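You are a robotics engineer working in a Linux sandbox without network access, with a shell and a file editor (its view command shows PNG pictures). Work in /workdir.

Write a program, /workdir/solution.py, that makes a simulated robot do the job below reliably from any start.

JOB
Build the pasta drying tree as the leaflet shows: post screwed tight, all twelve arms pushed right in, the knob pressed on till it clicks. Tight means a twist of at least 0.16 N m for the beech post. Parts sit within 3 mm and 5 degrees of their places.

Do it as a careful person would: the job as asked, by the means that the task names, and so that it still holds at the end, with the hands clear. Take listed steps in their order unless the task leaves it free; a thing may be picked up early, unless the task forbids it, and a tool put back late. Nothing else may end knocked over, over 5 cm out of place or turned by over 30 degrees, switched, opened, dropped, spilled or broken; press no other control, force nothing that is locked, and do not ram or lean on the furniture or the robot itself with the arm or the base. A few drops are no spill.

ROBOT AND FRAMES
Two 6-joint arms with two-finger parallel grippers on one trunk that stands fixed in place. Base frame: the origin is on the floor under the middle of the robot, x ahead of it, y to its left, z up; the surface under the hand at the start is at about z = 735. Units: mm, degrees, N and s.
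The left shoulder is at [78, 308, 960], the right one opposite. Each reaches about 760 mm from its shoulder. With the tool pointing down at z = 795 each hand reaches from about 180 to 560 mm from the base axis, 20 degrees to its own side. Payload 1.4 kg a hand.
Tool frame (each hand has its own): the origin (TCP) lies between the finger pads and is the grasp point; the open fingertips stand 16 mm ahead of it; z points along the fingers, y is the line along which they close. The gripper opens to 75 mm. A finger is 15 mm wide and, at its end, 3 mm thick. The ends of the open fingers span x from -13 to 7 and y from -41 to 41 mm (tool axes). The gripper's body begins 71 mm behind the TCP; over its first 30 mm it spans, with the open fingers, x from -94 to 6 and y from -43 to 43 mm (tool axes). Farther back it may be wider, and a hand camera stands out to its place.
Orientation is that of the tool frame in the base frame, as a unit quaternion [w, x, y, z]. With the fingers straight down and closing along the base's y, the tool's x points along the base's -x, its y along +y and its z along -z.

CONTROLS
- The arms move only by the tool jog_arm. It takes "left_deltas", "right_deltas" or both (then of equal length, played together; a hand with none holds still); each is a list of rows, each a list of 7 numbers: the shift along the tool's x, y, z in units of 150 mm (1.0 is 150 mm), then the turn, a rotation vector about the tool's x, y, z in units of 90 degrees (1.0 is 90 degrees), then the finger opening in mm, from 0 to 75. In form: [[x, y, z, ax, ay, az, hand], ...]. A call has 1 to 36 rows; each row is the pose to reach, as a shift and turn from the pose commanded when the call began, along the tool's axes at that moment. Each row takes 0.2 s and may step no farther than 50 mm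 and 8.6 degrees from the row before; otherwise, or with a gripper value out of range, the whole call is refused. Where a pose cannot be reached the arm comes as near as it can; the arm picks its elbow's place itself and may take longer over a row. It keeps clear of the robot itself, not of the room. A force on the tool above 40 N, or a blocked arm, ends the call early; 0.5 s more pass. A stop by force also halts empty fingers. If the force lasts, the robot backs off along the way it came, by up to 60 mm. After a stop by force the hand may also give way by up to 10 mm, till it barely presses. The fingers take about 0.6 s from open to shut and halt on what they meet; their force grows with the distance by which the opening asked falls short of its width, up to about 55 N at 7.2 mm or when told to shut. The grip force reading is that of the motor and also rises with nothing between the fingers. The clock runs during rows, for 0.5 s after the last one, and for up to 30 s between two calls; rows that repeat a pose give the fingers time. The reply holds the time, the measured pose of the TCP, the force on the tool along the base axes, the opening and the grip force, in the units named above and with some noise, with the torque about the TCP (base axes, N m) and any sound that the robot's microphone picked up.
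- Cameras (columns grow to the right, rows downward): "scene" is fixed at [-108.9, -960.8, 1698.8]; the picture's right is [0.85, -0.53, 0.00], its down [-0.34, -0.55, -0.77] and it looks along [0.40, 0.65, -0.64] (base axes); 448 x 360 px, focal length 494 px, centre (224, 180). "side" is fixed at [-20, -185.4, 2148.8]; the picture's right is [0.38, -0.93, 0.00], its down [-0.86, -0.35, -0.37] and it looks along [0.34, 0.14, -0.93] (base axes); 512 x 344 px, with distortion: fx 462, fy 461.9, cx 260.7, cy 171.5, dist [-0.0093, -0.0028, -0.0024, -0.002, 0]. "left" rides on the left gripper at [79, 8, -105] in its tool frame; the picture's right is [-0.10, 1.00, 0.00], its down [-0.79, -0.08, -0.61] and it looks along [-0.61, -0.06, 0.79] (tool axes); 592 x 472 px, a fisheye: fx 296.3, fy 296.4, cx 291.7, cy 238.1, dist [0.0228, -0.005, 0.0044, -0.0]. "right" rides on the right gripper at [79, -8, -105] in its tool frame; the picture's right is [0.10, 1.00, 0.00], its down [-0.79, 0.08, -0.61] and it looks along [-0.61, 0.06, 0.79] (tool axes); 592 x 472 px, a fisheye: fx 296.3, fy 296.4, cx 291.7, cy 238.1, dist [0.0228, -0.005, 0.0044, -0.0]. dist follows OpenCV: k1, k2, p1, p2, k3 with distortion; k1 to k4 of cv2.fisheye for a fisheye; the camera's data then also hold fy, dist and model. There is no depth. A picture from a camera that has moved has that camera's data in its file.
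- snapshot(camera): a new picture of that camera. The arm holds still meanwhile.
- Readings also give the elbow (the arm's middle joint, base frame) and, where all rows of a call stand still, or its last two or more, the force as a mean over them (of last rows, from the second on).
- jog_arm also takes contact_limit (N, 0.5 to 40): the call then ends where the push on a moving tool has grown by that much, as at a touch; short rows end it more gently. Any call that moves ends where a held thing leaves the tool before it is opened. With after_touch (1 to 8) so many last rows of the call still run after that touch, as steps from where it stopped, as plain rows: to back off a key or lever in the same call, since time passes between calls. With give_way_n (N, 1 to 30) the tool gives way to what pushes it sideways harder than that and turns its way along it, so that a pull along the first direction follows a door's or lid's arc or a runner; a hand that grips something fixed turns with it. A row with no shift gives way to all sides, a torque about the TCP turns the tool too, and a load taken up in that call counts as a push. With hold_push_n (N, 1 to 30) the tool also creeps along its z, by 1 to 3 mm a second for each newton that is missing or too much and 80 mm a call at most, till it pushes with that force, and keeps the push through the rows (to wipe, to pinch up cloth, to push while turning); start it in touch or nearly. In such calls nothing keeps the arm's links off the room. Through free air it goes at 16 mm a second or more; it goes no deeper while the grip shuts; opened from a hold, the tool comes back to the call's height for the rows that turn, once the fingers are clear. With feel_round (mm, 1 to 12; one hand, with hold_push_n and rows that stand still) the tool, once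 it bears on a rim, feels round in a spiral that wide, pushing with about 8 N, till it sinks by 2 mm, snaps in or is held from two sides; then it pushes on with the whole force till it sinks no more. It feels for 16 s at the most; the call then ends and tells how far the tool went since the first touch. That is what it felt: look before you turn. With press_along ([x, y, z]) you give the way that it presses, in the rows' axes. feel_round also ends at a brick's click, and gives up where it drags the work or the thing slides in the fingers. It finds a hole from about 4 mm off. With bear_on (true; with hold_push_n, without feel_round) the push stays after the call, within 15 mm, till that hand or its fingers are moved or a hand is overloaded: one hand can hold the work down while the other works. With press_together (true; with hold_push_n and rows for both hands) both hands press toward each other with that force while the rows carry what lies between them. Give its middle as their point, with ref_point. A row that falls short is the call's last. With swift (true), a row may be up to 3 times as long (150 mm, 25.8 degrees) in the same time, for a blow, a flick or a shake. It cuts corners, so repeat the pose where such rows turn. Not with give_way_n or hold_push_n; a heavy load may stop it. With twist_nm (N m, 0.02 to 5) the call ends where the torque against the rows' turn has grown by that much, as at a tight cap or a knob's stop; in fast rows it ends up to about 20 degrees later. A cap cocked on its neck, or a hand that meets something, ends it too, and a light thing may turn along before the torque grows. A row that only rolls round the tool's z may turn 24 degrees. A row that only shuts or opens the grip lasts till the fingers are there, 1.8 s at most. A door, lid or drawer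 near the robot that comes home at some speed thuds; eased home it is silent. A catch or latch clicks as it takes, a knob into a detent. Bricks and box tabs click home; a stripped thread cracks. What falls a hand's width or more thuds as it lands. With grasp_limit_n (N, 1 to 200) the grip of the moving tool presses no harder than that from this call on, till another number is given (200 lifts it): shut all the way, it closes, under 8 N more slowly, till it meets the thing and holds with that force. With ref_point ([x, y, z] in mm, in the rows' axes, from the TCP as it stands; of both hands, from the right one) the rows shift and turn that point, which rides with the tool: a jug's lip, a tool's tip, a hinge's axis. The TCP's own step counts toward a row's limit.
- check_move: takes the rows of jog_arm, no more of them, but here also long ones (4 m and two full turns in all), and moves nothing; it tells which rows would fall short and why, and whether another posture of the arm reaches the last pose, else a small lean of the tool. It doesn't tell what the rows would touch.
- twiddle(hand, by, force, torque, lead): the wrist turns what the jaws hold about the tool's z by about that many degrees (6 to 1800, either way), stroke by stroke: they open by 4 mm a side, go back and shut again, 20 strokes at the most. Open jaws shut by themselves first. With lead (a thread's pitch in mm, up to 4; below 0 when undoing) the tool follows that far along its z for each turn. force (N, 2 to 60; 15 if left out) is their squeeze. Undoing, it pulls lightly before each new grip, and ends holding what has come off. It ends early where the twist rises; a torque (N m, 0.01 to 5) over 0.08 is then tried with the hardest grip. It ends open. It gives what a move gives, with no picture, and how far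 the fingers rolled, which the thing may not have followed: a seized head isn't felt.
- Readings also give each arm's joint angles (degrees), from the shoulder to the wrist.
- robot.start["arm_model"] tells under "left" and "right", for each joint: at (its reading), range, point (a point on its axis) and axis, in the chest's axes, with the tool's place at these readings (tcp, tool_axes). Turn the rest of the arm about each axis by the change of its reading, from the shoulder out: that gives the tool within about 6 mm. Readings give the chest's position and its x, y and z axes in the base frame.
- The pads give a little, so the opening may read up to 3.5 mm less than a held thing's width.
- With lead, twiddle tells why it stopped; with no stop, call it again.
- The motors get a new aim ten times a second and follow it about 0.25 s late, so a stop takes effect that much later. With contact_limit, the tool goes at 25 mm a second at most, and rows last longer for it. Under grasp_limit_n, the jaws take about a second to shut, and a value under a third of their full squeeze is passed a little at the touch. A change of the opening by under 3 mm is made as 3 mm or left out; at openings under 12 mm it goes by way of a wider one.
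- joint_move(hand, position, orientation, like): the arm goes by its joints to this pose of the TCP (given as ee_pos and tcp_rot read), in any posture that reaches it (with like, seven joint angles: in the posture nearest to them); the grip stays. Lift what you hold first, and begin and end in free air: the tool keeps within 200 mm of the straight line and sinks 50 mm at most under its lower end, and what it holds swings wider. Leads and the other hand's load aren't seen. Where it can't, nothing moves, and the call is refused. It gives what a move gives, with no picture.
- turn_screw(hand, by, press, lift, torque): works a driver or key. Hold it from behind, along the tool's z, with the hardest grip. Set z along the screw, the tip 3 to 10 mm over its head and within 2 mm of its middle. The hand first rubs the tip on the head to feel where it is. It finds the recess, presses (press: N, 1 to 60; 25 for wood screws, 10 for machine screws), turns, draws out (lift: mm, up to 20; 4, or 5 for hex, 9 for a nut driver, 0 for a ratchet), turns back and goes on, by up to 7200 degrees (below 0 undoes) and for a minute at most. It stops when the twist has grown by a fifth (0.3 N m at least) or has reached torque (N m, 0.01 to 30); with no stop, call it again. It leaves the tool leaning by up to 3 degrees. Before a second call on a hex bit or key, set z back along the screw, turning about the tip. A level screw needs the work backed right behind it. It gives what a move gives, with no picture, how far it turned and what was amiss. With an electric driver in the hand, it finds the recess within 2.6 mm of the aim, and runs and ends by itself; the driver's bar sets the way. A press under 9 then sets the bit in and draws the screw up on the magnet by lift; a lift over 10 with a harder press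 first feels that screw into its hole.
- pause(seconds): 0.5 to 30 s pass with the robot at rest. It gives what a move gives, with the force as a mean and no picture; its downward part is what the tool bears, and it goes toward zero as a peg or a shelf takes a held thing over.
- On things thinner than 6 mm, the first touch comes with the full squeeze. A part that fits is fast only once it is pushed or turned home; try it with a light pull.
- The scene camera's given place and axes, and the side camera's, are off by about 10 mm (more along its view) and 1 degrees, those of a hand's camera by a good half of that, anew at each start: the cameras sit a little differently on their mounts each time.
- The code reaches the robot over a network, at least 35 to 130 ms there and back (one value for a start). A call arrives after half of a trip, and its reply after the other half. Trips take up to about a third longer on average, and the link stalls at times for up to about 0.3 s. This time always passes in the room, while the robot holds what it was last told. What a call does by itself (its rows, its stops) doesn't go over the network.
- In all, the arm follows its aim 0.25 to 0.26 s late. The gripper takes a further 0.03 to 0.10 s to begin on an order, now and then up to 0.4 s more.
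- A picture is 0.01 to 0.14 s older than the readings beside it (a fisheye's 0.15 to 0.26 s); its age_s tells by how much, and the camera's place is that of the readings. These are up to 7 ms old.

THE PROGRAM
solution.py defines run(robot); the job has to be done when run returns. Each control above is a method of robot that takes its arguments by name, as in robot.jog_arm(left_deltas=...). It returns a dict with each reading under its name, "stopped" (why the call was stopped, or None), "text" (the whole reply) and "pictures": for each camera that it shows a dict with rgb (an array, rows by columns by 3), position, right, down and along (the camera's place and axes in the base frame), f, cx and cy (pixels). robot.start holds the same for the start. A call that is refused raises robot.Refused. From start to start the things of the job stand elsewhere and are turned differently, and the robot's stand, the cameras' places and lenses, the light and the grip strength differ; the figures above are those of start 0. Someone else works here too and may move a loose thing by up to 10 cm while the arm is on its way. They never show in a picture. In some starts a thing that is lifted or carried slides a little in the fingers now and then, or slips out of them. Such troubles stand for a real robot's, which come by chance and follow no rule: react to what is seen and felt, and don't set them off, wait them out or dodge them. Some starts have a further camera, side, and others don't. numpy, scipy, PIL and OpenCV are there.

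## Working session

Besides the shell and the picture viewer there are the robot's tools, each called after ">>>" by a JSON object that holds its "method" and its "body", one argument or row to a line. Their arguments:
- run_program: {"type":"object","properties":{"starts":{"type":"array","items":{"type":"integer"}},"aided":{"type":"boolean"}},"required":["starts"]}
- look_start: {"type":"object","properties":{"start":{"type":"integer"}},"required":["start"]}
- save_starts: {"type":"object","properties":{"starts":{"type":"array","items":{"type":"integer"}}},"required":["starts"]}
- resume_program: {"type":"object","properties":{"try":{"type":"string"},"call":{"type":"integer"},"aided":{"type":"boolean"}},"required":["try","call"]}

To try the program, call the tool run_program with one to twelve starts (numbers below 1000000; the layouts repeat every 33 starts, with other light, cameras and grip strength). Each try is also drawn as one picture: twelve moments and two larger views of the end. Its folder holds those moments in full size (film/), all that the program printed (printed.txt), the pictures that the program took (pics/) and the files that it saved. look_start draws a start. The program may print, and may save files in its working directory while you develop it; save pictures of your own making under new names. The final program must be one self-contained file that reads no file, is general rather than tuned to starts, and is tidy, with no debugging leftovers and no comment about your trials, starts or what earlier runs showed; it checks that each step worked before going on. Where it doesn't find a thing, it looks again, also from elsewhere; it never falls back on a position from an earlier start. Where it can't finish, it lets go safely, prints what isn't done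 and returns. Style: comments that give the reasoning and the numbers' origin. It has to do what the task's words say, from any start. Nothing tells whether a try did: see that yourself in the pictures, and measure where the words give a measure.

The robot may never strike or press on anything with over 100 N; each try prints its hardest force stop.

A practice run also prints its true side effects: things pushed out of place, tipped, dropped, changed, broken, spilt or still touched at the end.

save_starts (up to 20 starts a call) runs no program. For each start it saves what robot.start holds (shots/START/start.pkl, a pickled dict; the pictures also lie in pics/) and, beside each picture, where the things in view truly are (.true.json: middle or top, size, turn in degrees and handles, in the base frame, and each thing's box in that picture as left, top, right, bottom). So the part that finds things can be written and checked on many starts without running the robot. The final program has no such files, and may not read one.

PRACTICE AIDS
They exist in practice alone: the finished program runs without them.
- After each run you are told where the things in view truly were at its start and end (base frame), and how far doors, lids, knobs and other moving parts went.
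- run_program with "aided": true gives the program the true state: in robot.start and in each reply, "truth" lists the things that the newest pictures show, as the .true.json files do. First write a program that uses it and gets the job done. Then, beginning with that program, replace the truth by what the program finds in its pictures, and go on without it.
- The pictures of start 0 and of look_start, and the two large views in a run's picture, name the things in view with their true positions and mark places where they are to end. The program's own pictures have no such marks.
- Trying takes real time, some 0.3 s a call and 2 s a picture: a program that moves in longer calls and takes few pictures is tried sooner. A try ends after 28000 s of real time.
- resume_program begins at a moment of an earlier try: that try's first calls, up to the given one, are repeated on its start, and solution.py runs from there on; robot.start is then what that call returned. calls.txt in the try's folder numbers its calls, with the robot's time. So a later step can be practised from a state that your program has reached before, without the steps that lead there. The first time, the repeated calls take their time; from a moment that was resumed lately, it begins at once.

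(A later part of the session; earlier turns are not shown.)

```bash
cd /workdir; cat src/p2_vision.py | sed -n 420,680p
```

```text
        uv = view.project(camera, points)
        by_shift = np.stack([view.project(camera, points + 0.1 * e) - uv for e in (X, Y, Z)], -1) / 0.1
        return np.concatenate([by_shift, np.cross((points - centre)[:, None], by_shift) * RAD], -1)

    def search(self, view, camera, outline, centre, C):
        """Among twists drawn from the covariance C, the one that lays the outline best on its colour."""
        uv, normals = view.trace(camera, outline)
        J = self.pixel_moves(view, camera, outline.points, centre)
        root, best = np.linalg.cholesky(C), np.zeros(6)
        pixels = np.sqrt(np.median(((J @ root) ** 2).sum((1, 2))))
        scale = 1.4
        while scale * pixels > 1.5:
            draws = best + scale * self.random.normal(size=(500, 6)) * (np.arange(500) > 0)[:, None]
            moved = uv[:, None] + np.swapaxes(J @ root @ draws.T, 1, 2)
            inner, outer = (view.share(view.soft, moved + k * normals[:, None], outline.colours)
                            for k in (-3, 3))
            best = draws[((inner - outer).mean(0) - 0.004 * dot(draws, draws)).argmax()]
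            scale *= 0.45
        return root @ best

    def see(self, view, thing, least=0.5, doubt=True):
        """Fits a thing's outline to a picture and learns from it if at least that share fits.

        Returns the share that fits, or None where too little of the thing is in view.
        """
        arm, camera = view.arm, view.camera()
        pose = arm.tool(view.q) @ thing.pose if thing.holder is arm else thing.world()
        centre, eye = place(pose), place(camera)
        if thing.solids and max(s.r for s in thing.solids) * view.focal[0] < 3.3 * norm(centre - eye):
            return None
        others = self.solids([thing], frames=True) if thing.solids else []
        S = self.influence(view, thing, centre)
        C = S @ self.P @ S.T + np.diag(PICTURE_SPREAD ** 2 + np.r_[[norm(centre - eye) / 1000] * 3, 0, 0, 0, 0] ** 2)
        bias = arm.error[BIAS][0] if thing.solids else 0
        change = np.zeros(7)
        for reach in (None, 4, 3, 2, 2):
            outline = thing.outline(nudged(pose, change), eye, others)
            uv, normals = view.trace(camera, outline)
            shown = sample(view.clear, uv - (2 if thing.solids else -5) * normals) > 0.9
            if thing.solids:
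                shown &= sample(view.clear, uv + normals) > 0.9
            if shown.sum() < 14:
                return None
            outline, uv, normals = Outline(*(v[shown] for v in outline)), uv[shown], normals[shown]
            if reach is None:
                change[:6] = self.search(view, camera, outline, centre, C[:6, :6])
                continue
            offsets, found = view.edges(uv, normals, outline.colours, reach)
            moves = self.pixel_moves(view, camera, outline.points, centre + change[:3])
            J = np.c_[np.einsum("ni,nij->nj", normals, moves), np.ones(len(uv))]
            wanted = offsets - bias + J[:, :6] @ change[:6]
            for tolerance in (reach / 2, reach / 4, reach / 4):
                weights = found / (1 + ((wanted - J @ change) / tolerance) ** 2)
                weights *= min(1, EDGE_COUNT / (found.sum() + 1)) / EDGE_SPREAD ** 2
                H = J.T @ (J * weights[:, None])
                damp = np.linalg.inv(np.eye(7) + H @ C)
                pull = damp @ J.T @ (weights * wanted)
                change = C @ pull
        fits = found & (abs(wanted - J @ change) < 1)
        blended = (view.share(view.maps, uv + 2.5 * normals, outline.colours) > 0.4) & ~found
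        blended &= view.share(view.maps, uv - 2.5 * normals, outline.colours) > 0.4
        share = fits.sum() / max(14, len(uv) - 0.7 * blended.sum())
        dbg_see(view, thing, uv, fits, share, change, pull @ change, wanted - J @ change)  #D
        if pull @ change > SURPRISE:
            # Rather than bend the arms' model to it, suppose that the thing has moved.
            if not (doubt and thing.solids and share > 0.6):
                return 0.0
            self.loosen(thing, thing.freedom * (1 + norm(change[:3]) + norm(change[3:6])))
            return self.see(view, thing, least, doubt=False)
        if share >= least and fits.sum() >= 10:
            K = self.P @ S.T
            self.P -= K @ damp @ H @ K.T
            self.P = (self.P + self.P.T) / 2
            self.correct(K @ pull)
        return share

    def correct(self, change):
        for arm in self.arms:
            arm.error += change[arm.slot:arm.slot + ERRORS]
        for thing in self.things:
            if thing.pose is not None:
                thing.pose = nudged(thing.pose, change[thing.slot:thing.slot + 6])

    def see_fingers(self, view):
        """The open fingers show how the camera sits on its mount."""
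        fingers = Thing("fingers", [])
        fingers.pose, fingers.holder = frame(), view.arm
        return self.see(view, fingers)


# ---------------------------------------------------------------- finding things

CELL = 3.0                                      # the maps from above cover what the arms can reach
GRID = np.stack(np.meshgrid(np.arange(120, 780, CELL), np.arange(-690, 690, CELL), [0.0],
                            indexing="ij"), -1)[:, :, 0]


def from_above(views, height, known=()):
    """Maps of the colours, and of bare table, on a level plane, as seen past the known solids."""
    total, weight = 0, 1e-3
    for view in views:
        camera = view.camera()
        uv = view.project(camera, GRID + height * Z)
        slant = unit(place(camera) - GRID - height * Z)[..., 2]
        w = sample(view.clear, uv) * np.maximum(slant, 0) ** 2
        w *= ~hidden(place(camera), (GRID + height * Z).reshape(-1, 3), known, 2.5).reshape(w.shape)
        total = total + w[..., None] * np.dstack([sample(view.maps, uv), sample(view.table, uv)])
        weight = weight + w
    return dict(zip(COLOURS + ("table",), np.moveaxis(np.float32(total / weight[..., None]), -1, 0)))


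def patch(radius):
    """Offsets of the cells of a square patch."""
    steps = CELL * np.arange(-round(radius / CELL), round(radius / CELL) + 1)
    return np.stack(np.meshgrid(steps, steps, [0.0], indexing="ij"), -1)[:, :, 0]


def mean_over(image, mask):
    return cv2.filter2D(np.float32(image), -1, np.float32(mask / mask.sum()),
                        borderType=cv2.BORDER_CONSTANT)


def ring(inner, outer):
    return (norm(patch(outer)) >= inner) & (norm(patch(outer)) <= outer)


def peak(score):
    at = np.unravel_index(score.argmax(), score.shape)
    return score[at], GRID[at]


def find_bars(image, length, radius, offsets=(0,)):
    """Best match of parallel bars with nothing beside them: its score, middle and azimuth."""
    cells, best = patch(np.hypot(length / 2, max(offsets)) + 2 * radius + 8), (-1,)
    for angle in np.arange(-90, 90, 4):
        lengthwise, across, _ = np.moveaxis(cells @ spin(2, angle), -1, 0)
        off = abs(across[..., None] - np.array(offsets)).min(-1)
        bars = (abs(lengthwise) < length / 2) & (off < radius)
        beside = (abs(lengthwise) < length / 2 + 14) & (off < radius + 14) & ~bars
        kernel = np.float32(bars / bars.sum() - beside / beside.sum())
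        score, at = peak(cv2.filter2D(image, -1, kernel, borderType=cv2.BORDER_CONSTANT))
        best = max(best, (score, at, angle), key=lambda found: found[0])
    return best


def covered(solids, margin):
    """The cells under these solids."""
    return np.any([np.zeros(GRID.shape[:2], bool)] + [
        to_segment(GRID, s.a * [1, 1, 0], s.b * [1, 1, 0]) < s.r + margin for s in solids], 0)


def guess_rack(views, side):
    """The rack on one side, from the single picture that shows it best; and that picture."""
    found = []
    for view in views:
        wood = from_above([view], TABLE + RACK_H)["wood"] * (side * GRID[..., 1] > -30)
        found.append(find_bars(wood, DOWEL_L, DOWEL_R, [s.a[1] for s in RACK]) + (view,))
    score, at, angle, view = max(found, key=lambda f: f[0])
    dbg("rack", side, [round(f[0], 2) for f in found], at, angle)  #D
    return (frame(spin(2, angle), at + (TABLE + RACK_H) * Z) if score > 0.3 else None), view


def guess_foot(views):
    """A white disc with little white round it, which tells it from the leaflet and the floor."""
    maps = from_above(views, TABLE + FOOT_RIM)
    around = ring(FOOT_R + 12, FOOT_R + 30)
    score, at = peak(mean_over(maps["marble"], ring(0, FOOT_R)) - mean_over(maps["marble"], around)
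                     + 0.3 * mean_over(maps["table"], around))
    dbg("foot", score, at)  #D
    return [frame(p=at + TABLE * Z)] if score > 0.55 else []


def guess_knob(views):
    """Red on bare table (the leaflet has red on white); it stands or lies any way round."""
    maps = from_above(views, TABLE + BALL_R)
    score, at = peak(mean_over(maps["red"], ring(0, BALL_R))
                     * ramp(mean_over(maps["table"], ring(28, 46)), 0.1, 0.4))
    dbg("knob", score, at)  #D
    if score < 0.3:
        return []
    cells = maps["red"] * (norm(GRID - at) < 35)
    at = (GRID * cells[..., None]).sum((0, 1)) / cells.sum() + TABLE * Z
    sink = (BALL_R - COLLAR_R) / BALL_Z
    ways = [unit(heading(a) + sink * Z) for a in range(0, 360, 20)]
    return ([frame(p=at + step) for step in 2 * patch(3).reshape(-1, 3)]
            + [along(way, at + COLLAR_R * Z - 22 * way * [1, 1, 0]) for way in ways])


def guess_post(views, known):
    """A thick bar of beech that lies (at times propped up at one end), or stands on its holder."""
    guesses, free = [], ~covered(known, 4)
    score, at, angle = find_bars(from_above(views, TABLE + POST_R + 4)["wood"] * free, POST_H, POST_R)
    dbg("post lying", score, at, angle)  #D
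    if score > 0.3:
        for rise in (0, -0.045, 0.045, -0.09, 0.09):
            way = unit(heading(angle) + rise * Z)
            guesses.append(along(way, at + (TABLE + POST_R + abs(rise) * POST_H / 2) * Z - way * POST_H / 2))
    slices = [from_above(views, TABLE + h) for h in (40, 100, 160, 220)]
    score, at = peak(np.mean([mean_over(s["wood"], ring(0, POST_R - 4)) for s in slices], 0) * free)
    dbg("post standing", score, at)  #D
    if score > 0.4:
        guesses.append(frame(p=at + (TABLE + 12) * Z))
    return guesses


def guess_dowel(views, known):
    """A thin bar of beech that no known thing explains: on the table, on a rack, or aslant."""
    score, at, angle, height = max((find_bars(from_above(views, TABLE + h, known)["wood"], DOWEL_L, DOWEL_R) + (h,)
                                    for h in (DOWEL_R, RACK_H + 4)), key=lambda found: found[0])
    dbg("stray", score, at, angle, height)  #D
    ways = [unit(heading(angle + turn) + rise * Z) for turn in (-3, 0, 3) for rise in np.linspace(-0.24, 0.24, 9)]
    return [along(way, at + (TABLE + h) * Z - way * DOWEL_L / 2 + aside * heading(angle + 90))
            for way in ways for h in (DOWEL_R, 14, RACK_H, 32) for aside in (-3, 0, 3)
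            if h - abs(way[2]) * DOWEL_L / 2 > 2 and score > 0.2]


def veins(view, centre):
    """The marble's fine pattern on rings round the post, a column for every 2 degrees; 0 where hidden."""
    points = centre + np.arange(30, 69, 2)[:, None, None] * heading(np.arange(0, 360, 2))
    uv = view.project(view.camera(), points)
    shown = cv2.erode(np.float32(sample(view.soft, uv)[..., 1] > 0.6), np.ones((3, 5)))
    light = sample(view.light, uv) * shown
    around = cv2.blur(light, (15, 5)) / (cv2.blur(shown, (15, 5)) + 1e-6)
    return np.clip(light - around, -0.12, 0.12) * shown


def has_turned(before, after):
    """Whether two patterns of veins differ by more than a turn of 12 degrees; alike, they match by 0.7 or more."""
    match = max((before * np.roll(after, step, 1)).sum() for step in range(-6, 7))
    dbg("veins", match / (norm(before.ravel()) * norm(after.ravel())))  #D
    return match < 0.6 * norm(before.ravel()) * norm(after.ravel())


def turned_to_holes(views, pose, holes, may_flip):
    """The post's pose turned about its axis, or end for end, to put the holes on the dark spots."""
    flip = frame(spin(0, 180), POST_H * Z)
    poses = np.array([pose @ end @ frame(spin(2, angle), slide * Z) for end in (frame(), flip)[:1 + may_flip]
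                      for slide in (0, -4, 4) for angle in range(0, 360, 4)])
    ways = np.array([hole_frame(*hole)[:3, 2] for hole in holes])
    mouths = POST_R * ways + HOLE_Z[[level for level, _ in holes]][:, None] * Z
    score = 0
    for view in views:
        camera = view.camera()
        below, middle, above = (view.project(camera, carry(poses, mouths + dz * Z)) for dz in (-11, 0, 11))
        facing = dot(ways @ np.swapaxes(poses[:, :3, :3], 1, 2), unit(place(camera) - carry(poses, mouths)))
        darker = np.minimum(sample(view.light, below), sample(view.light, above)) - sample(view.light, middle)
        wood = np.minimum(sample(view.maps, below), sample(view.maps, above))[..., 0]
        score = score + (ramp(facing, 0.3, 0.6) * wood * (np.clip(darker, 0, 0.6) - 0.1)).sum(1)
    dbg("holes", score.max(), score.reshape(-1, 270).max(1))  #D
    return poses[score.argmax()], score.max()
```

```bash
cd /workdir; sed -n 1,260p src/p5_post.py
```

```text
# ---------------------------------------------------------------- the job

FOOT_DRAG = 7.0                                 # N that slide the foot over the table
STROKE_LEAN = 19.0                              # with more, the gripper's body would touch the post
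STROKE_GRASP = rod_grasps([0], [85], [STROKE_LEAN])[0]      # low, so that a stroke cannot tip the foot
CLUTCH = 30.0                                   # N of grip: turns the foot along, slips before it strips
THREAD_TURN = 1080.0                            # the thread is three turns long
FACING = 15.0                                   # a level is fitted with its holes so far left of the y axis
# Near the outer end and inside the rack's rail; the second depth takes a dowel off the bare table.
DOWEL_GRASPS = rod_grasps([0], (104, 95), (33, 27), (7, 12), [180])
ROLL = 7.0                                      # for each level up, the hands roll so much forwards
END_FOR_END = frame(spin(0, 180), DOWEL_L * Z)
TRIES_A_STEP, MISHAPS = 6, 20                   # when to give up


def middle(pose):
    return carry(pose, DOWEL_L / 2 * Z)


class Job(Handler):

    def __init__(self, robot):
        super().__init__(robot)
        self.racks = {arm: self.add("rack", RACK, RACK_RAILS) for arm in self.arms}
        self.foot = self.add("foot", FOOT, STUD, width=2 * STUD_R)
        self.post = self.add("post", POST, width=2 * POST_R, weight=0.26)
        self.knob = self.add("knob", KNOB, width=2 * BALL_R)
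        self.foot.fast = True
        self.tree = None                        # foot and post once they are joined, and all that is added
        self.dowels = []                        # the arms that are not yet part of the tree
        self.spot = None                        # where the tree is built
        self.screwed, self.tight, self.level, self.capped = 0.0, False, 0, False

    def retire(self, *things):
        for thing in things:
            self.things.remove(thing)

    # ---- finding

    def review(self, views, *things):
        """Fits things to pictures taken before; for each, how well it fits the best of them."""
        best = np.zeros(len(things))
        for view in views:
            self.drift(view.arm, view.q)
            best = np.maximum(best, [self.see(view, thing, doubt=False) or 0 for thing in things])
        return best

    def adopt(self, thing, guesses, views, spread):
        """Takes the likeliest of the guessed poses and fits it."""
        thing.pose = None
        if guesses:
            self.put(thing, max(guesses, key=lambda pose: sum(v.likeness(thing, pose) for v in views)), spread)
            if self.review(views, thing) > 0.7:
                return True
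        thing.pose = None
        return False

    def find_racks(self, views):
        """A rack's six dowels make a known pattern, which calibrates the arm above it."""
        for arm, rack in self.racks.items():
            own = [view for view in views if view.arm is arm]
            pose, best = guess_rack(own, arm.side)
            if pose is None:
                raise Mishap(f"the {arm.name} rack was not found")
            self.put(rack, pose, flat(4, 2))
            self.drift(arm, best.q)
            self.tie(rack, best)
            self.review(sorted(own, key=lambda view: norm(view.q - best.q)), rack)
        if self.review(views, *self.racks.values()).min() < 0.65:
            raise Mishap("the racks were not found")
        for rack in self.racks.values():
            for _, a, b, _ in rack.solids_at(rack.pose):
                self.dowels.append(self.add("dowel", DOWEL, width=2 * DOWEL_R))
                self.put(self.dowels[-1], along(b - a, a, -Z), flat(1, 0.3))
                self.loosen(self.dowels[-1], [0, 0, 5, 0, 0, 0], self.dowels[-1].pose[:3, :3])
            rack.solids = []

    def find_foot(self, views):
        return self.adopt(self.foot, guess_foot(views), views, flat(8, 0.1))

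    def find_post(self, views):
        post = self.post
        post.solids, post.holes = POST[:1], []
        found = self.adopt(post, guess_post(views, self.solids([post], frames=True)), views, [6, 6, 5, 2, 2, 2])
        post.solids, post.holes = list(POST), list(HOLES)
        if not found:
            return False
        pose, score = turned_to_holes(views, post.pose, HOLES, may_flip=post.pose[2, 2] < 0.5)
        self.put(post, pose, [3, 3, 3, 1, 1, 1])
        self.loosen(post, [0, 0, 2, 0, 0, 3], pose[:3, :3])
        return score > 0.8 and self.review(views, post) > 0.7

    def find_knob(self, views):
        return self.adopt(self.knob, guess_knob(views), views, [4, 4, 1, 3, 3, 10])

    def find_tree(self, views):
        """The foot tells where the tree is; its arms, or else its holes, tell how it is turned."""
        tree = self.tree
        whole = Thing("tree", tree.solids + tree.frame)

        def best_turned(poses, turns):
            return max((pose @ frame(spin(2, turn)) for pose in poses for turn in turns if self.level or not turn),
                       key=lambda pose: sum(view.likeness(whole, pose) for view in views))

        last, tree.holes = tree.pose, tree.holes * bool(self.level)
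        guess = best_turned([last] + [shifted(foot, FOOT_H * Z) for foot in guess_foot(views)], range(0, 180, 6))
        if not self.adopt(tree, [guess], views, flat(8, 3)):
            self.put(tree, last, flat(8, 5))    # much of it may be hidden; the next close look will tell
        elif self.level:
            tree.pose = best_turned([tree.pose], np.arange(-6, 7, 1.5))
        elif self.tight and not self.find_holes(views):
            raise Mishap("the post's holes were not found")

    def find_dowel(self, dowel, views):
        """A lost arm lies somewhere, or sticks in one of the holes in hand."""
        known = self.solids(frames=True)

        def is_new(pose):
            return min(to_segment(middle(pose), s.a, s.b) for s in known) > DOWEL_R + 2

        holes = [self.tree.pose @ in_hole(self.level, half, depth) for half in (0, 1)
                 for depth in (6, 12, HOLE_DEPTH) if self.tight]
        dowel.fast = self.adopt(dowel, list(filter(is_new, holes)), views, [1.5, 1.5, 1, 2, 2, 2])
        if dowel.fast or self.adopt(dowel, guess_dowel(views, known), views, [4, 4, 4, 3, 3, 3]) and is_new(dowel.pose):
            return True
        dowel.pose = None
        return False

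    def find_holes(self, views):
        tree = self.tree
        pose, score = turned_to_holes(views, tree.pose, HOLES, may_flip=False)
        dbg("hole slide", pose[2, 3] - tree.pose[2, 3])  #D
        tree.pose, tree.holes = frame(pose[:3, :3], place(tree.pose)), list(HOLES)
        self.loosen(tree, [0, 0, 0, 0, 0, 4])
        return score > 0.25 and self.review(views, tree) > 0.5

    def map_table(self, views):
        """Where low things lie that are not tracked, or the table ends, and where the leaflet is."""
        bare = np.max([from_above([view], TABLE)["table"] for view in views], 0) > 0.6
        bare |= covered(self.solids(frames=True), 7)
        other = cv2.morphologyEx(np.uint8(~bare), cv2.MORPH_OPEN, np.ones((3, 3))) > 0
        self.clutter = distance_to(other)
        # The leaflet leans away, so from here it covers the plane from its lower edge backwards.
        white = (from_above(views, TABLE)["marble"] > 0.5) & other & (GRID[..., 0] > 520)
        self.leaflet = distance_to(cv2.morphologyEx(np.uint8(white), cv2.MORPH_OPEN, np.ones((7, 7))) > 0)

    def survey(self):
        """Looks over the whole table, and searches anew for whatever is not where it was."""
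        views = []
        for q in SURVEY:
            goals = {}
            for arm in self.arms:               # each as low as the tree and what the hand holds allow
                poses = (q + self.variety * self.random.uniform(-1, 1, 6) * [1, 0.5, 0.5, 0, 1, 3]
                         + np.outer(np.arange(6), [-4, -3, -7, 6, 0, 0]))
                goals[arm] = poses[np.minimum(self.clearance(arm, poses, width=75, partner=()), 30).argmax()]
            self.travel(goals, 75)
            for arm in self.arms:
                views.append(self.picture(arm))
                if not self.held(arm):
                    self.see_fingers(views[-1])
        if any(rack.solids for rack in self.racks.values()):
            self.find_racks(views)
        if self.tree:
            self.find_tree(views)
        known = [thing for thing in self.scene() if thing is not self.tree]
        for thing in known:
            self.loosen(thing, 3 * thing.freedom)
        for thing, fit in zip(known, self.review(views, *known)):
            if fit < 0.65:
                thing.pose = None
        for thing, find in ((self.foot, self.find_foot), (self.post, self.find_post), (self.knob, self.find_knob)):
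            if thing in self.things and thing.pose is None and not find(views):
                thing.pose = None
                raise Mishap(f"the {thing.name} was not found")
        for dowel in self.dowels:
            if dowel.pose is None and not self.find_dowel(dowel, views):
                break
        self.map_table(views)
        if self.tree is None:
            self.spot = self.work_spot([self.knob, self.post])

    # ---- making room

    def work_spot(self, without):
        """Where both arms reach well, clear of the racks, with a free way for the foot to get there."""
        x, y = combinations(np.arange(330, 470, 10), np.arange(-130, 140, 10))
        spots, now = np.c_[x, y, 0 * x + TABLE], place(self.foot.pose)
        free = self.free_table([self.foot] + without) - FOOT_R
        way = free[cell_of(now + np.linspace(0, 1, 15)[:, None, None] * (spots - now))]
        wanted = np.minimum(12, free[cell_of(now)] + np.linspace(0, 30, 15))[:, None]
        dowels = [s for dowel in self.dowels if dowel.pose is not None for s in dowel.solids_at(dowel.pose)]
        apart = np.min([to_segment(spots, s.a, s.b) for s in dowels], 0)
        cost = (20 * np.maximum(0, wanted - way).max(0) + np.maximum(0, 220 - apart)
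                + (x - 390) ** 2 / 100 + y ** 2 / 400 + 0.05 * norm(spots - now))
        dbg("spot", spots[cost.argmin()], cost.min(), apart[cost.argmin()], way[:, cost.argmin()].min())  #D
        return spots[cost.argmin()]

    def park_knob(self):
        """Stands the knob up where the tree's arms will not overhang it.

        A lying knob is taken aslant one way and set down aslant the other way. Where its
        surroundings forbid that, it is first laid down in the open.
        """
        knob = self.knob
        foot = place((self.tree or self.foot).pose)
        for _ in range(4):
            x, y = combinations(np.arange(240, 540, 20), np.arange(-540, 550, 20))
            spots = np.vstack([np.c_[x, y, 0 * x + TABLE], np.r_[place(knob.pose)[:2], TABLE]])
            short = np.maximum.reduce([260 - norm(spots - self.spot), 130 - to_segment(spots, foot, self.spot),
                                       75 - self.free_table([knob])[cell_of(spots)], 0 * spots[:, 0]])
            stands = knob.pose[2, 2] > 0.9
            if stands and short[-1] < short.min() + 25:
                return
            cost = short + norm(spots - place(knob.pose)) / 25
            good = [i for i in np.argsort(cost) if short[i] < short.min() + 15]
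            turn, i = combinations(np.arange(0, 360, 30), good[:120:4])
            plan = self.plan(knob, knob_grasps(AROUND, (0, 15, 30) if stands else (-52, -47, -42, 42, 47, 52)),
                             frame(spin(2, turn), spots[i]), cost[i])
            if plan:
                self.move(knob, *plan)
            else:
                pitches = np.outer([1, -1], [60, 75, 90, 105, 120, 135]).ravel()
                self.lay_down(knob, knob_grasps(np.arange(0, 360, 7.5), pitches, 8), knob_grasps([0], [52]), self.arms)
        raise Mishap("the knob would not stand")

    def stud_grasp(self, arm, to):
        """The best grasp of the stud by the fingertips for dragging the foot to a place, and its ease.

        The stud slides along the pads, so they had better close along the way.
        """
        turn, pitch, roll = combinations(np.arange(-90, 91, 15), (0, 15, 30, 40, 48), (0, -45, 45, -90, 90))
        grasps = backed(frame(pointing(turn, pitch, roll), (FOOT_H + 9) * Z), 10)
        score = np.min([self.ease(arm, frame(p=at) @ grasps, [self.foot], 30, (0, HOVER))
                        for at in np.linspace(place(self.foot.pose), to, 4)], 0) - pitch / 8 - abs(roll) / 20
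        score += 10 * abs(grasps[:, :3, 1] @ unit(to - place(self.foot.pose)))
        score[abs(grasps[:, 2, 1]) > 0.2] = -np.inf     # the lower finger would meet the foot
        return inv(frame(self.foot.pose[:3, :3])) @ grasps[score.argmax()], score.max()

    def slide_foot(self, arm, to):
        """Drags the foot by its stud, taking a third of its weight off the table."""
        foot = self.foot
        for near_enough in (20, 20, 30):
            if norm(to - place(foot.pose)) < near_enough:
                return
            grasp, score = self.stud_grasp(arm, to)
            if score == -np.inf:
                raise Mishap("the foot is out of reach")
            self.take({arm: (foot, grasp)})
            way = (to - place(foot.world())) * [1, 1, 0]
            goal = shifted(arm.tool(), way)
            path = self.line(arm, goal)
            rows = self.rows(arm, np.vstack([path[0], pushing(arm, path, FOOT_DRAG * unit(way) + 3 * Z)]), 15)
            if self.play({arm: rows + rows[-1:]}) and norm(place(goal - arm.tool())) > 6:
                self.glide({arm: shifted(arm.tool(), place(goal - arm.tool()) * [1, 1, 0])}, 10, relative=True)
            self.let_go(arm, flat(8, 0.1), frame(p=np.r_[place(arm.tool() @ inv(grasp))[:2], TABLE]))
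            self.withdraw(arm)
            self.check(arm, foot, "got away")
        if norm(to - place(foot.pose)) > 30:
```

```bash
cd /workdir; sed -n 260,480p src/p5_post.py; cat harness.py
```

```text
        if norm(to - place(foot.pose)) > 30:
            raise Mishap("the foot did not slide to its place")

    # ---- setting one thing on another

    def centre_over(self, arm, base, height):
        """Holds a thing 5 mm over a point on the base's axis, and returns the tool's pose for touching it.

        One view tells depth poorly, so the other hand looks from two sides.
        """
        thing, = self.held(arm)
        helper = self.other(arm)
        self.loosen(thing, [1, 0.5, 1, 0.5, 1, 0.5], arm.tool()[:3, :3])
        view = self.picture(arm)
        self.see_held(view, thing)
        self.see(view, base)
        unlike = [(azimuth(arm.tool()[:3, 2]), 15)]
        for turn in range(6):
            if turn < 2:
                self.travel({helper: self.viewpoint(helper, carry(base.pose, (height + 15) * Z), 110, unlike)}, 75)
                unlike.append((azimuth(helper.tool()[:3, 2]), 80))
            view, (fit,) = self.look(helper, base)
            if (fit or 0) < 0.5:
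                raise Mishap(f"the {base.name} is not where it was")
            seen, now = self.see_held(view, thing), thing.world()
            goal = along(Z, carry(base.pose, (height + (5 if turn else 12)) * Z), now[:3, 0])
            off = gap(now, goal)
            dbg(thing.name, "off", off)  #D
            # The circling that follows finds some 3 mm, so each further look asks for less.
            if turn > 1 and (seen or turn > 3) and max(norm(off[:2]), norm(off[3:])) < 0.5 + turn / 2:
                return shifted(goal, -5 * Z) @ inv(thing.pose)
            self.glide({arm: goal @ inv(thing.pose)}, GENTLE, relative=True)
        raise Mishap(f"the {thing.name} could not be centred")

    def feel(self, seats, force, wide):
        """Rows that take tools to poses and circle there with a light push; seats: {arm: (pose, way)}.

        Friction holds a tip still, so the circles are wider than the offset that they find.
        """
        moves = {}
        for arm, (seat, way) in seats.items():
            count = np.arange(20)
            radii = wide * np.minimum(np.minimum(count / 9, 1), (19 - count) / 3)
            circles = (radii[:, None] * heading(55 * count)) @ along(way)[:3, :3].T
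            path = np.vstack([paced(self.line(arm, seat, arm.q), 3),
                              pushing(arm, np.array([arm.reading_for(shifted(seat, by)) for by in circles]), force * way)])
            moves[arm] = [(q + arm.told - arm.q, 0) for q in path]
        return moves

    def holds(self, arm):
        """Tries what was just set on with a light pull; if it has taken, the foot's 9 N keep it down."""
        low = arm.tool()
        self.play({arm: [(pushing(arm, arm.q, pull * Z), 0) for pull in (0, 4, 8, 8, 8)]})
        dbg("rise", (arm.tool() - low)[2, 3])  #D
        if (arm.tool() - low)[2, 3] < 7:
            self.play({arm: [(arm.reading_for(low), 0)] * 2})
            return True
        self.glide({arm: shifted(low, 25 * Z)})
        return False

    # ---- the post

    def stroke_range(self, arm, grasp, at):
        """The widest clockwise run (120 at most) in which a hand can hold the upright post: span, start."""
        turns = np.arange(270, -271, -10)
        tools = frame(spin(2, turns), at) @ grasp
        q = arm.rough_reading_for(tools)
        good = (leeway(q) > 8) & (self.ease(arm, tools, [self.post, self.foot, self.tree], 75) > 25)
        (span, start), begin = (0, 0), 0
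        for i in range(1, len(turns)):
            if not (good[i] and good[i - 1] and abs(q[i] - q[i - 1]).max() < 25):
                begin = i
            span, start = max((span, start), (turns[begin] - turns[i], turns[begin]))
        return min(span, 120), start - max(0, span - 120) / 2

    def plan_post(self):
        """The arm and the grasp that can both pick the post up and start it on its thread, or None."""
        best = (40, None)
        for arm in self.arms:
            for height, lean in zip(*combinations(np.arange(65, 190, 15), (STROKE_LEAN, 5))):
                span = self.stroke_range(arm, rod_grasps([0], [height], [lean])[0], self.spot + FOOT_H * Z)[0]
                grasps = rod_grasps(np.arange(0, 360, 10), [height], [lean])
                tools = self.post.pose @ grasps
                score = (self.ease(arm, tools, [self.post], 2 * POST_R + SPARE, (0, HOVER)) - 12 * tools[:, 2, 2]
                         + span / 6 + lean / 4 - abs(height - 90) / 10)
                if span >= 50 and score.max() > best[0]:
                    best = score.max(), (arm, grasps[score.argmax()])
                    note = height, lean, span  #D
        dbg("post plan", best[0], best[1] and (best[1][0].name, note))  #D
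        return best[1]

    def holding_upright(self, arm, at, part):
        """Joint readings that hold the post upright at a place, so far through a stroke; and its span."""
        grasp = inv(self.post.pose)
        grasp = frame(spin(2, -azimuth(grasp[:3, 2]))) @ grasp
        span, start = self.stroke_range(arm, grasp, at)
        if span == 0:
            raise Mishap("the post cannot be held upright")
        return arm.reading_for(frame(spin(2, start - part * span), at) @ grasp), span

    def fetch_post(self):
        foot, post = self.foot, self.post
        reach = {arm: self.stud_grasp(arm, place(foot.pose))[1] for arm in self.arms}
        if min(reach.values()) < 25:
            # Only one hand gets at the foot, and that one may be needed for the post.
            self.slide_foot(max(reach, key=reach.get), self.work_spot([]))
            self.spot = self.work_spot([post])
        plan = self.plan_post()
        if plan is None:
            self.lay_down(post, rod_grasps(AROUND, np.arange(50, 200, 15), (-15, 0, 15), flips=(0, 180)),
                          rod_grasps([0], [95], [STROKE_LEAN]), self.arms)
            plan = self.plan_post()
        if plan is None:
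            raise Mishap("the post is out of reach")
        self.take({plan[0]: (post, plan[1])})
        self.lift([plan[0]], 50)

    def mount_post(self):
        """Brings the foot to the work spot and starts the post on its thread."""
        foot, post = self.foot, self.post
        arm, helper = post.holder, self.other(post.holder)
        if norm(self.spot - place(foot.pose)) > 20:
            self.travel({arm: self.holding_upright(arm, np.array([400, 400 * arm.side, TABLE + 70]), 0.5)[0]})
            self.slide_foot(helper, self.spot)
        for _ in range(3):
            self.rest(helper)
            q, span = self.holding_upright(arm, carry(foot.pose, (FOOT_H + STUD_H + 22) * Z), 0)
            self.travel({arm: q})
            seat = shifted(self.centre_over(arm, foot, FOOT_H + STUD_H), -2 * Z)
            self.rest(helper)
            lag, centre = arm.told - arm.q, place(seat @ post.pose)
            turning = pushing(arm, paced(self.arc(arm, seat, centre, -span, -Z), BRISK), -5 * Z)
            self.play({arm: self.feel({arm: (seat, -Z)}, 5, 3.5)[arm] + [(q + lag, 0) for q in turning]})
            if self.holds(arm):
                self.tree, self.screwed, arm.load = self.add("tree", TREE), span, 0.0
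                self.put(self.tree, frame(p=np.r_[place(post.world())[:2], TABLE + FOOT_H]), flat(3, 0.1))
                self.retire(foot, post)
                return
        raise Mishap("the post does not take the thread")

    def swing_back(self, arm, start):
        """Opens the fingers round the post and takes them to where a stroke starts."""
        centre = place(self.tree.pose)
        back = wrap(start - azimuth(arm.tool()[:3, 2]) - 60) + 60
        ending = frame(spin(2, start - back), centre) @ STROKE_GRASP
        path = np.vstack([self.line(arm, ending, arm.read), self.arc(arm, ending, centre, back)])
        self.play({arm: [(arm.read, 72)] * 2 + self.rows(arm, path, TRAVEL, 72)})

    def stroke(self, arm, start, angle, shift):
        """Grips the post and turns it clockwise; returns the twist at the end."""
        centre = place(self.tree.pose)
        path = self.arc(arm, frame(spin(2, start), centre) @ STROKE_GRASP, centre, -angle, shift)
        self.play({arm: [(path[0], grip) for grip in (72, 52, 0, 0)] + self.rows(arm, path, 60, 0)},
                  grasp_limit_n=CLUTCH)
        dbg("twist", arm.torque)  #D
        if abs(arm.width + 1 - 2 * POST_R) > 4:
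            raise Mishap(f"the {arm.name} hand missed the post")
        now = np.r_[place(arm.tool() @ inv(STROKE_GRASP))[:2], centre[2]]
        self.put(self.tree, frame(spin(2, -angle) @ self.tree.pose[:3, :3], now), flat(3, 8))
        return arm.torque[2]

    def facing(self):
        """By how much the holes of the level in hand are turned left from the y axis."""
        return azimuth(self.tree.pose[:3, 0]) + HOLE_TURN * self.level - 90

    def screw_post(self):
        """Turns the post till the foot turns along, and on till the lowest holes face the hands.

        The foot's friction on the table, some 0.4 N m (12 N at about 50 mm, friction 0.7), is
        then the twist on the thread: well over the 0.16 N m asked. The other hand watches the
        foot. A stroke gives up to two signs, its twist and the foot's turn; three are asked for.
        """
        tree = self.tree
        ranges = {arm: self.stroke_range(arm, STROKE_GRASP, place(tree.pose)) for arm in self.arms}
        arm = max(self.arms, key=lambda arm: ranges[arm][0] + 25 * (arm.grip == 0))
        helper, (span, start) = self.other(arm), ranges[arm]
        if span < 40:
            raise Mishap("the post is out of reach")
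        if helper.grip == 0:
            self.withdraw(helper)
        begin = frame(spin(2, start), place(tree.pose)) @ STROKE_GRASP
        if arm.grip:
            self.rest(helper)
            self.travel({arm: arm.reading_for(backed(begin, HOVER))}, 72)
            self.glide({arm: begin})
        else:
            self.swing_back(arm, start)
        sweep = self.arc(arm, begin, place(tree.pose), -span)[::6]
        self.travel({helper: self.viewpoint(helper, carry(tree.pose, 50 * Z), 145, partner=sweep)}, 75)
        before, twist, signs = None, 0, 0
        for _ in range(28):
            tree.holes = []
            view, (fit,) = self.look(helper, tree)
            if (fit or 0) < 0.5:
                raise Mishap("the tree is not where it was")
            pattern, angle = veins(view, place(tree.pose)), span
            if before is not None and self.screwed > THREAD_TURN - 150:
                signs += int(has_turned(before, pattern)) + int(twist > 0.15)
            before, self.tight = pattern, self.tight or signs >= 3
            if self.tight:
                if not self.find_holes([view, self.picture(arm)]):
                    raise Mishap("the post's holes were not found")
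                left = (self.facing() - FACING + 15) % 180 - 15
                dbg("facing", wrap(self.facing(), 180), left)  #D
                if left < 10:
                    self.withdraw(arm)
                    self.rest(*self.arms)
                    return
                angle = min(span, 7 + left / 0.55)      # the pads creep: the tree makes about half a stroke
            twist = self.stroke(arm, start, angle, self.homeward(angle / 10) - (not signs) * THREAD_PITCH * angle / 360 * Z)
            self.screwed += angle
            self.swing_back(arm, start)
        raise Mishap("the post does not get tight")

    def homeward(self, most):
        """A shift of the tree towards the work spot; while it turns it slides easily."""
        way = (self.spot - place(self.tree.pose)) * [1, 1, 0]
        return unit(way) * np.clip(norm(way) - 8, 0, most)
"""harness.py exp=h.py starts.. : runs the job with perfect arms and no pictures, from recorded surveys (cached) or from the truth"""
from fakebot import *
import traceback,time
from lay import truth
def from_truth(g,s):
    r=Plain(g,'/workdir/runs/011_start9'); g['DBG']['robot']=r; job=g['Job'](r); G=type('G',(),g); Z=G.Z
    for arm in job.arms: arm.told=arm.read=arm.q=G.SURVEY[3].copy()
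    T=truth(s); clutter=G.GRID[...,0]<200
    for arm,rack in job.racks.items():
        d=[t for t in T if t['name']=='dowel arm' and t['centre'][1]*arm.side>0]; c=np.array([t['centre'] for t in d]); yaw=d[0]['yaw']; a=g['heading'](yaw+90)
        u=c@a; mid=c.mean(0)+a*((u.min()+u.max())/2-u.mean())
        if len(d)<6: mid=mid+a*arm.side*(190-np.ptp(u))/2
        job.put(rack,g['frame'](g['spin'](2,yaw),mid),g['flat'](1,1))
        for _,p,q,_ in rack.solids_at(rack.pose):
            job.dowels.append(job.add('dowel',G.DOWEL,width=12)); job.put(job.dowels[-1],g['along'](q-p,p,-Z),g['flat'](1,1))
        rack.solids=[]
    for t in T:
        c=np.array(t['centre'],float); tl=np.radians(t['tilt']); ax=g['heading'](t['yaw']-90)*np.sin(tl)+Z*np.cos(tl)
        if t['name']=='marble foot': job.put(job.foot,g['frame'](p=np.r_[c[:2],735]),np.ones(6))
        if t['name']=='beech post': job.put(job.post,g['along'](ax,c-125*ax),np.ones(6))
        if t['name']=='red top knob': job.put(job.knob,g['along'](ax,c-22.5*ax),np.ones(6))
        if t['name']=='post holder': clutter|=g['norm'](G.GRID[...,:2]-c[:2])<42
    job.leaflet=g['distance_to'](G.GRID[...,0]>710); job.clutter=g['distance_to'](clutter|(G.GRID[...,0]>690)); job.spot=job.work_spot([job.knob,job.post])
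    return job
def state(g,s,fresh=False):
    f=f'/tmp/rp/state{s}.bin'; g['DBG']['file']=None
    if not os.path.exists(f):
        D=[d for d in sorted(glob.glob(f'/workdir/runs/0*_start*')) if int(d.split('start')[1])%33==int(s) and os.path.exists(d+'/calls.jsonl') and d[14:17]>='007' and d[14:17]!='012' and len(glob.glob(d+'/pics/*.png'))>=12 and os.path.exists(d+'/dbg.txt') and open(d+'/dbg.txt').read(4).startswith(('[0]','[1]'))]
        if D:
            r=Plain(g,D[-1]); g['DBG']['robot']=r; job=g['Job'](r); job.survey()
        else: job=from_truth(g,int(s))
        g['DBG']['n']=s; CK(job,'x'); os.rename(f'ck_{s}_x.bin',f)
    g['DBG']['robot']=None
    return g['restore'](open(f,'rb').read())
def perfect(g,job):
    J=g['Job']; job.t=0; job.pics=0; job.robot=type('R',(),dict(snapshot=lambda s,camera:0))()
    where=lambda:[f.name for f in traceback.extract_stack()[-5:-2]]
    def play(self,moves,**o):
        moves={a:r for a,r in moves.items() if r}
        if not moves: return True
        n=max(map(len,moves.values())); self.t+=.2*n+.7
        for arm,rows in moves.items():
            Q=np.array([q for q,_ in rows]); lee=g['leeway'](Q).min(); own=self.own_room(arm,Q,self.hand_balls(arm)).min()
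            if lee<0: g['dbg']('WARN leeway',lee,arm.name,where(),Q[g['leeway'](Q).argmin()].round())
            if own<-3: g['dbg']('WARN body',own,arm.name,where())
            arm.told,arm.grip=rows[-1]; arm.read=arm.q=arm.told; arm.width=arm.grip or (43 if 'grasp_limit_n' in o else arm.width); arm.torque=arm.force=np.zeros(3)
            if where()[-1]=='holds' and len(rows)==5: arm.read=arm.q=rows[0][0]
        self.heard+='snap'; self.stopped=None; return True
    def picture(self,arm): self.pics+=1; return type('V',(),dict(arm=arm,q=arm.q))
    take=J.take
    def take2(self,picks,*a,**k):
        def squeeze(o,**k):
            for arm in o: arm.grip=0; arm.width=picks[arm][0].width-1
        self.squeeze=squeeze; take(self,picks,*a,**k); del self.squeeze
    g['veins']=lambda *a:0; g['has_turned']=lambda *a:True
    def stroke(self,arm,start,angle,shift): J.stroke(self,arm,start,angle*(.5 if self.tight else 1),shift); return .3
    def depths(self): return np.array([19,19])
    def find_holes(self,v): self.tree.holes=list(g['HOLES']); return True
    job.__class__=type('P',(J,),dict(play=play,picture=picture,see=lambda *a,**k:1,take=take2,find_holes=find_holes,stroke=stroke,depths=depths,tip=lambda s,a,d:np.array([0,0,-18]) if where()[-1]=='check_seated' else J.tip(s,a,d)))
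if __name__=='__main__':
    A=[a for a in sys.argv[1:] if '=' in a]; g=load(None,A); os.makedirs('/tmp/rp',exist_ok=True); os.chdir('/tmp/rp'); CK=g['checkpoint']; g['checkpoint']=lambda *a:None
    for s in [a for a in sys.argv[1:] if '=' not in a]:
        try:
            job=state(g,s); perfect(g,job); [setattr(r,'frame',g['RACK_RAILS']) for r in job.racks.values()]; g['DBG']['file']=sys.stdout; g['DBG']['n']=s; t0=time.time()
            g['dry'](job)
        except Exception as e: print(s,'FAIL',repr(e),[f.name for f in traceback.extract_tb(e.__traceback__)][2:],getattr(job,'level',None) if 'job' in dir() else '') if type(e).__name__=='Mishap' else (traceback.print_exc(-3),sys.exit())
        print(s,'robot s',round(job.t),'pics',job.pics,'cpu',round(time.time()-t0,1),flush=True)
```

```bash
cd /workdir; cat lg.sh; cat src/dev_head.py src/dev_tail.py; W=170 ./lg.sh runs/016_start2 325 365 'play' | head -120
```

```text
#!/bin/bash
# lg.sh rundir from to [regex to exclude]
grep -E "^\[" /workdir/runs/$1/dbg.txt | awk -v a=$2 -v b=$3 '{ if (match($0,/^\[[0-9]+\]/)) n=substr($0,2,RLENGTH-2)+0; if (n>=a && n<=b) print }' | grep -vE "${4:-^XXX}" | sed -E 's/ +/ /g; s/\[ /[/g; s/ \]/]/g; s/array//g; s/dowel arm/d/g' | sed -E "s/\[?\('stop[^)]*\)\]?,?//g" | cut -c1-${W:-210}

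# ---- development only ----
DBG = dict(file=None, n=0, draw=None)
np.set_printoptions(precision=2, suppress=True, linewidth=220, legacy='1.25')
def dbg(*a):
    if DBG['file']: print(f"[{DBG['n']}]", *[round(float(x), 2) if isinstance(x, (float, np.floating)) else x for x in a], file=DBG['file'], flush=True)
def dbg_see(view, thing, uv, fits, share, change, maha, res):
    dbg(f'  see {view.arm.name[0]} {thing.name} n={len(uv)} share={share:.2f} m={maha:.0f} res={np.median(abs(res[fits])) if fits.any() else 0:.2f}', change, dbg_off(thing, change))
    if DBG['draw']: DBG['draw'](view, thing, uv, fits)
def dbg_off(thing, change):
    name, mid = dict(dowel=('dowel arm', 75), post=('beech post', 125), tree=('beech post', 125), knob=('red top knob', 22.5), foot=('marble foot', 17.5)).get(thing.name, ('', 0))
    c = [np.array(t['centre']) for t in DBG.get('things', []) if t['name'] == name]
    if not c: return ''
    at = carry(nudged(thing.world(), change), mid * Z)
    return ('held ' if thing.holder else '') + 'off ' + str((at - min(c, key=lambda p: norm(p - at))).round(1))
def dbg_play(rig, moves, reply, count, options):
    for arm in moves:
        dbg(f'play {arm.name[0]} rows={count} t={reply["time_s"]} at', place(arm.tool()).round(1), 'lag', gap(arm.tool(), arm.tool(arm.told)).round(1), 'F', arm.force, 'w', arm.width, options or '', reply['stopped'] or '', [(k, v) for k, v in reply.items() if not k.startswith(('left_', 'right_', 'chest', 'left j', 'right j')) and k not in ('stopped', 'text', 'time_s', 'pictures', 'truth') and not k.startswith('stop')] or '')
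import pickle as _pickle, io as _io, zlib as _zlib, base64 as _b64
class _Pk(_pickle.Pickler):
    def persistent_id(s, o):
        if isinstance(o, type) and globals().get(o.__name__) is o and o.__module__ == Thing.__module__: return o.__name__
        if o is DBG.get('robot'): return '_robot'
class _Un(_pickle.Unpickler):
    def persistent_load(s, k): return DBG['robot'] if k == '_robot' else globals()[k]
def checkpoint(job, tag):
    b = _io.BytesIO(); _Pk(b).dump(job); open(f'ck_{DBG["n"]}_{tag}.bin', 'wb').write(_zlib.compress(b.getvalue())); dbg('CHECKPOINT', tag)
def restore(data):
    return _Un(_io.BytesIO(_zlib.decompress(data))).load()


# ---- development wrapper ----
import json as _json, time as _time, traceback as _tb
class _Rec:
    def __init__(s, robot):
        s._r = robot; s.Refused = robot.Refused; s.start = robot.start; s.t0 = _time.time()
        s._f = open('calls.jsonl', 'w'); s._w('start', {}, robot.start)
    def _w(s, name, kw, r):
        d = {k: v for k, v in r.items() if k != 'pictures'}
        d['pictures'] = {c: {k: v for k, v in p.items() if k != 'rgb'} for c, p in r.get('pictures', {}).items()}
        s._f.write(_json.dumps(dict(n=DBG['n'], name=name, kw=kw, r=d, real=round(_time.time() - s.t0, 1)), default=lambda o: o.tolist()) + '\n'); s._f.flush()
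        if name == 'snapshot' and r.get('truth'):
            th = r['truth']; th = th['things'] if isinstance(th, dict) else th
            DBG['things'] = th
            line = ' '.join(t['name'][:5] + str([round(v) for v in (*t['centre'], t['yaw'], t['tilt'])]).replace(' ', '') for t in th if t['name'] in ('marble foot', 'beech post', 'red top knob') or (t['name'] == 'dowel arm' and t['centre'][2] != 757))
            if line != DBG.get('truth'): dbg('TRUTH', line)
            DBG['truth'] = line
    def __getattr__(s, name):
        if name.startswith('__'): raise AttributeError(name)
        def call(**kw):
            DBG['n'] += 1
            try: r = getattr(s._r, name)(**kw)
            except s.Refused as e:
                s._w(name, kw, {'refused': str(e)}); raise
            s._w(name, kw, r); return r
        return call
_run = run
def run(robot):
    DBG['file'] = open('dbg.txt', 'w'); DBG['n'] = globals().get('FIRST_CALL', 0); DBG['robot'] = rec = _Rec(robot)
    try:
        job = restore(_b64.b64decode(STATE)) if 'STATE' in globals() else None
        if 'experiment' in globals(): experiment(job or Job(rec))
        elif job: job.finish()
        else: _run(rec)
    except Exception:
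        dbg(_tb.format_exc()); print(_tb.format_exc()[-500:])grep: /workdir/runs/runs/016_start2/dbg.txt: No such file or directory
```

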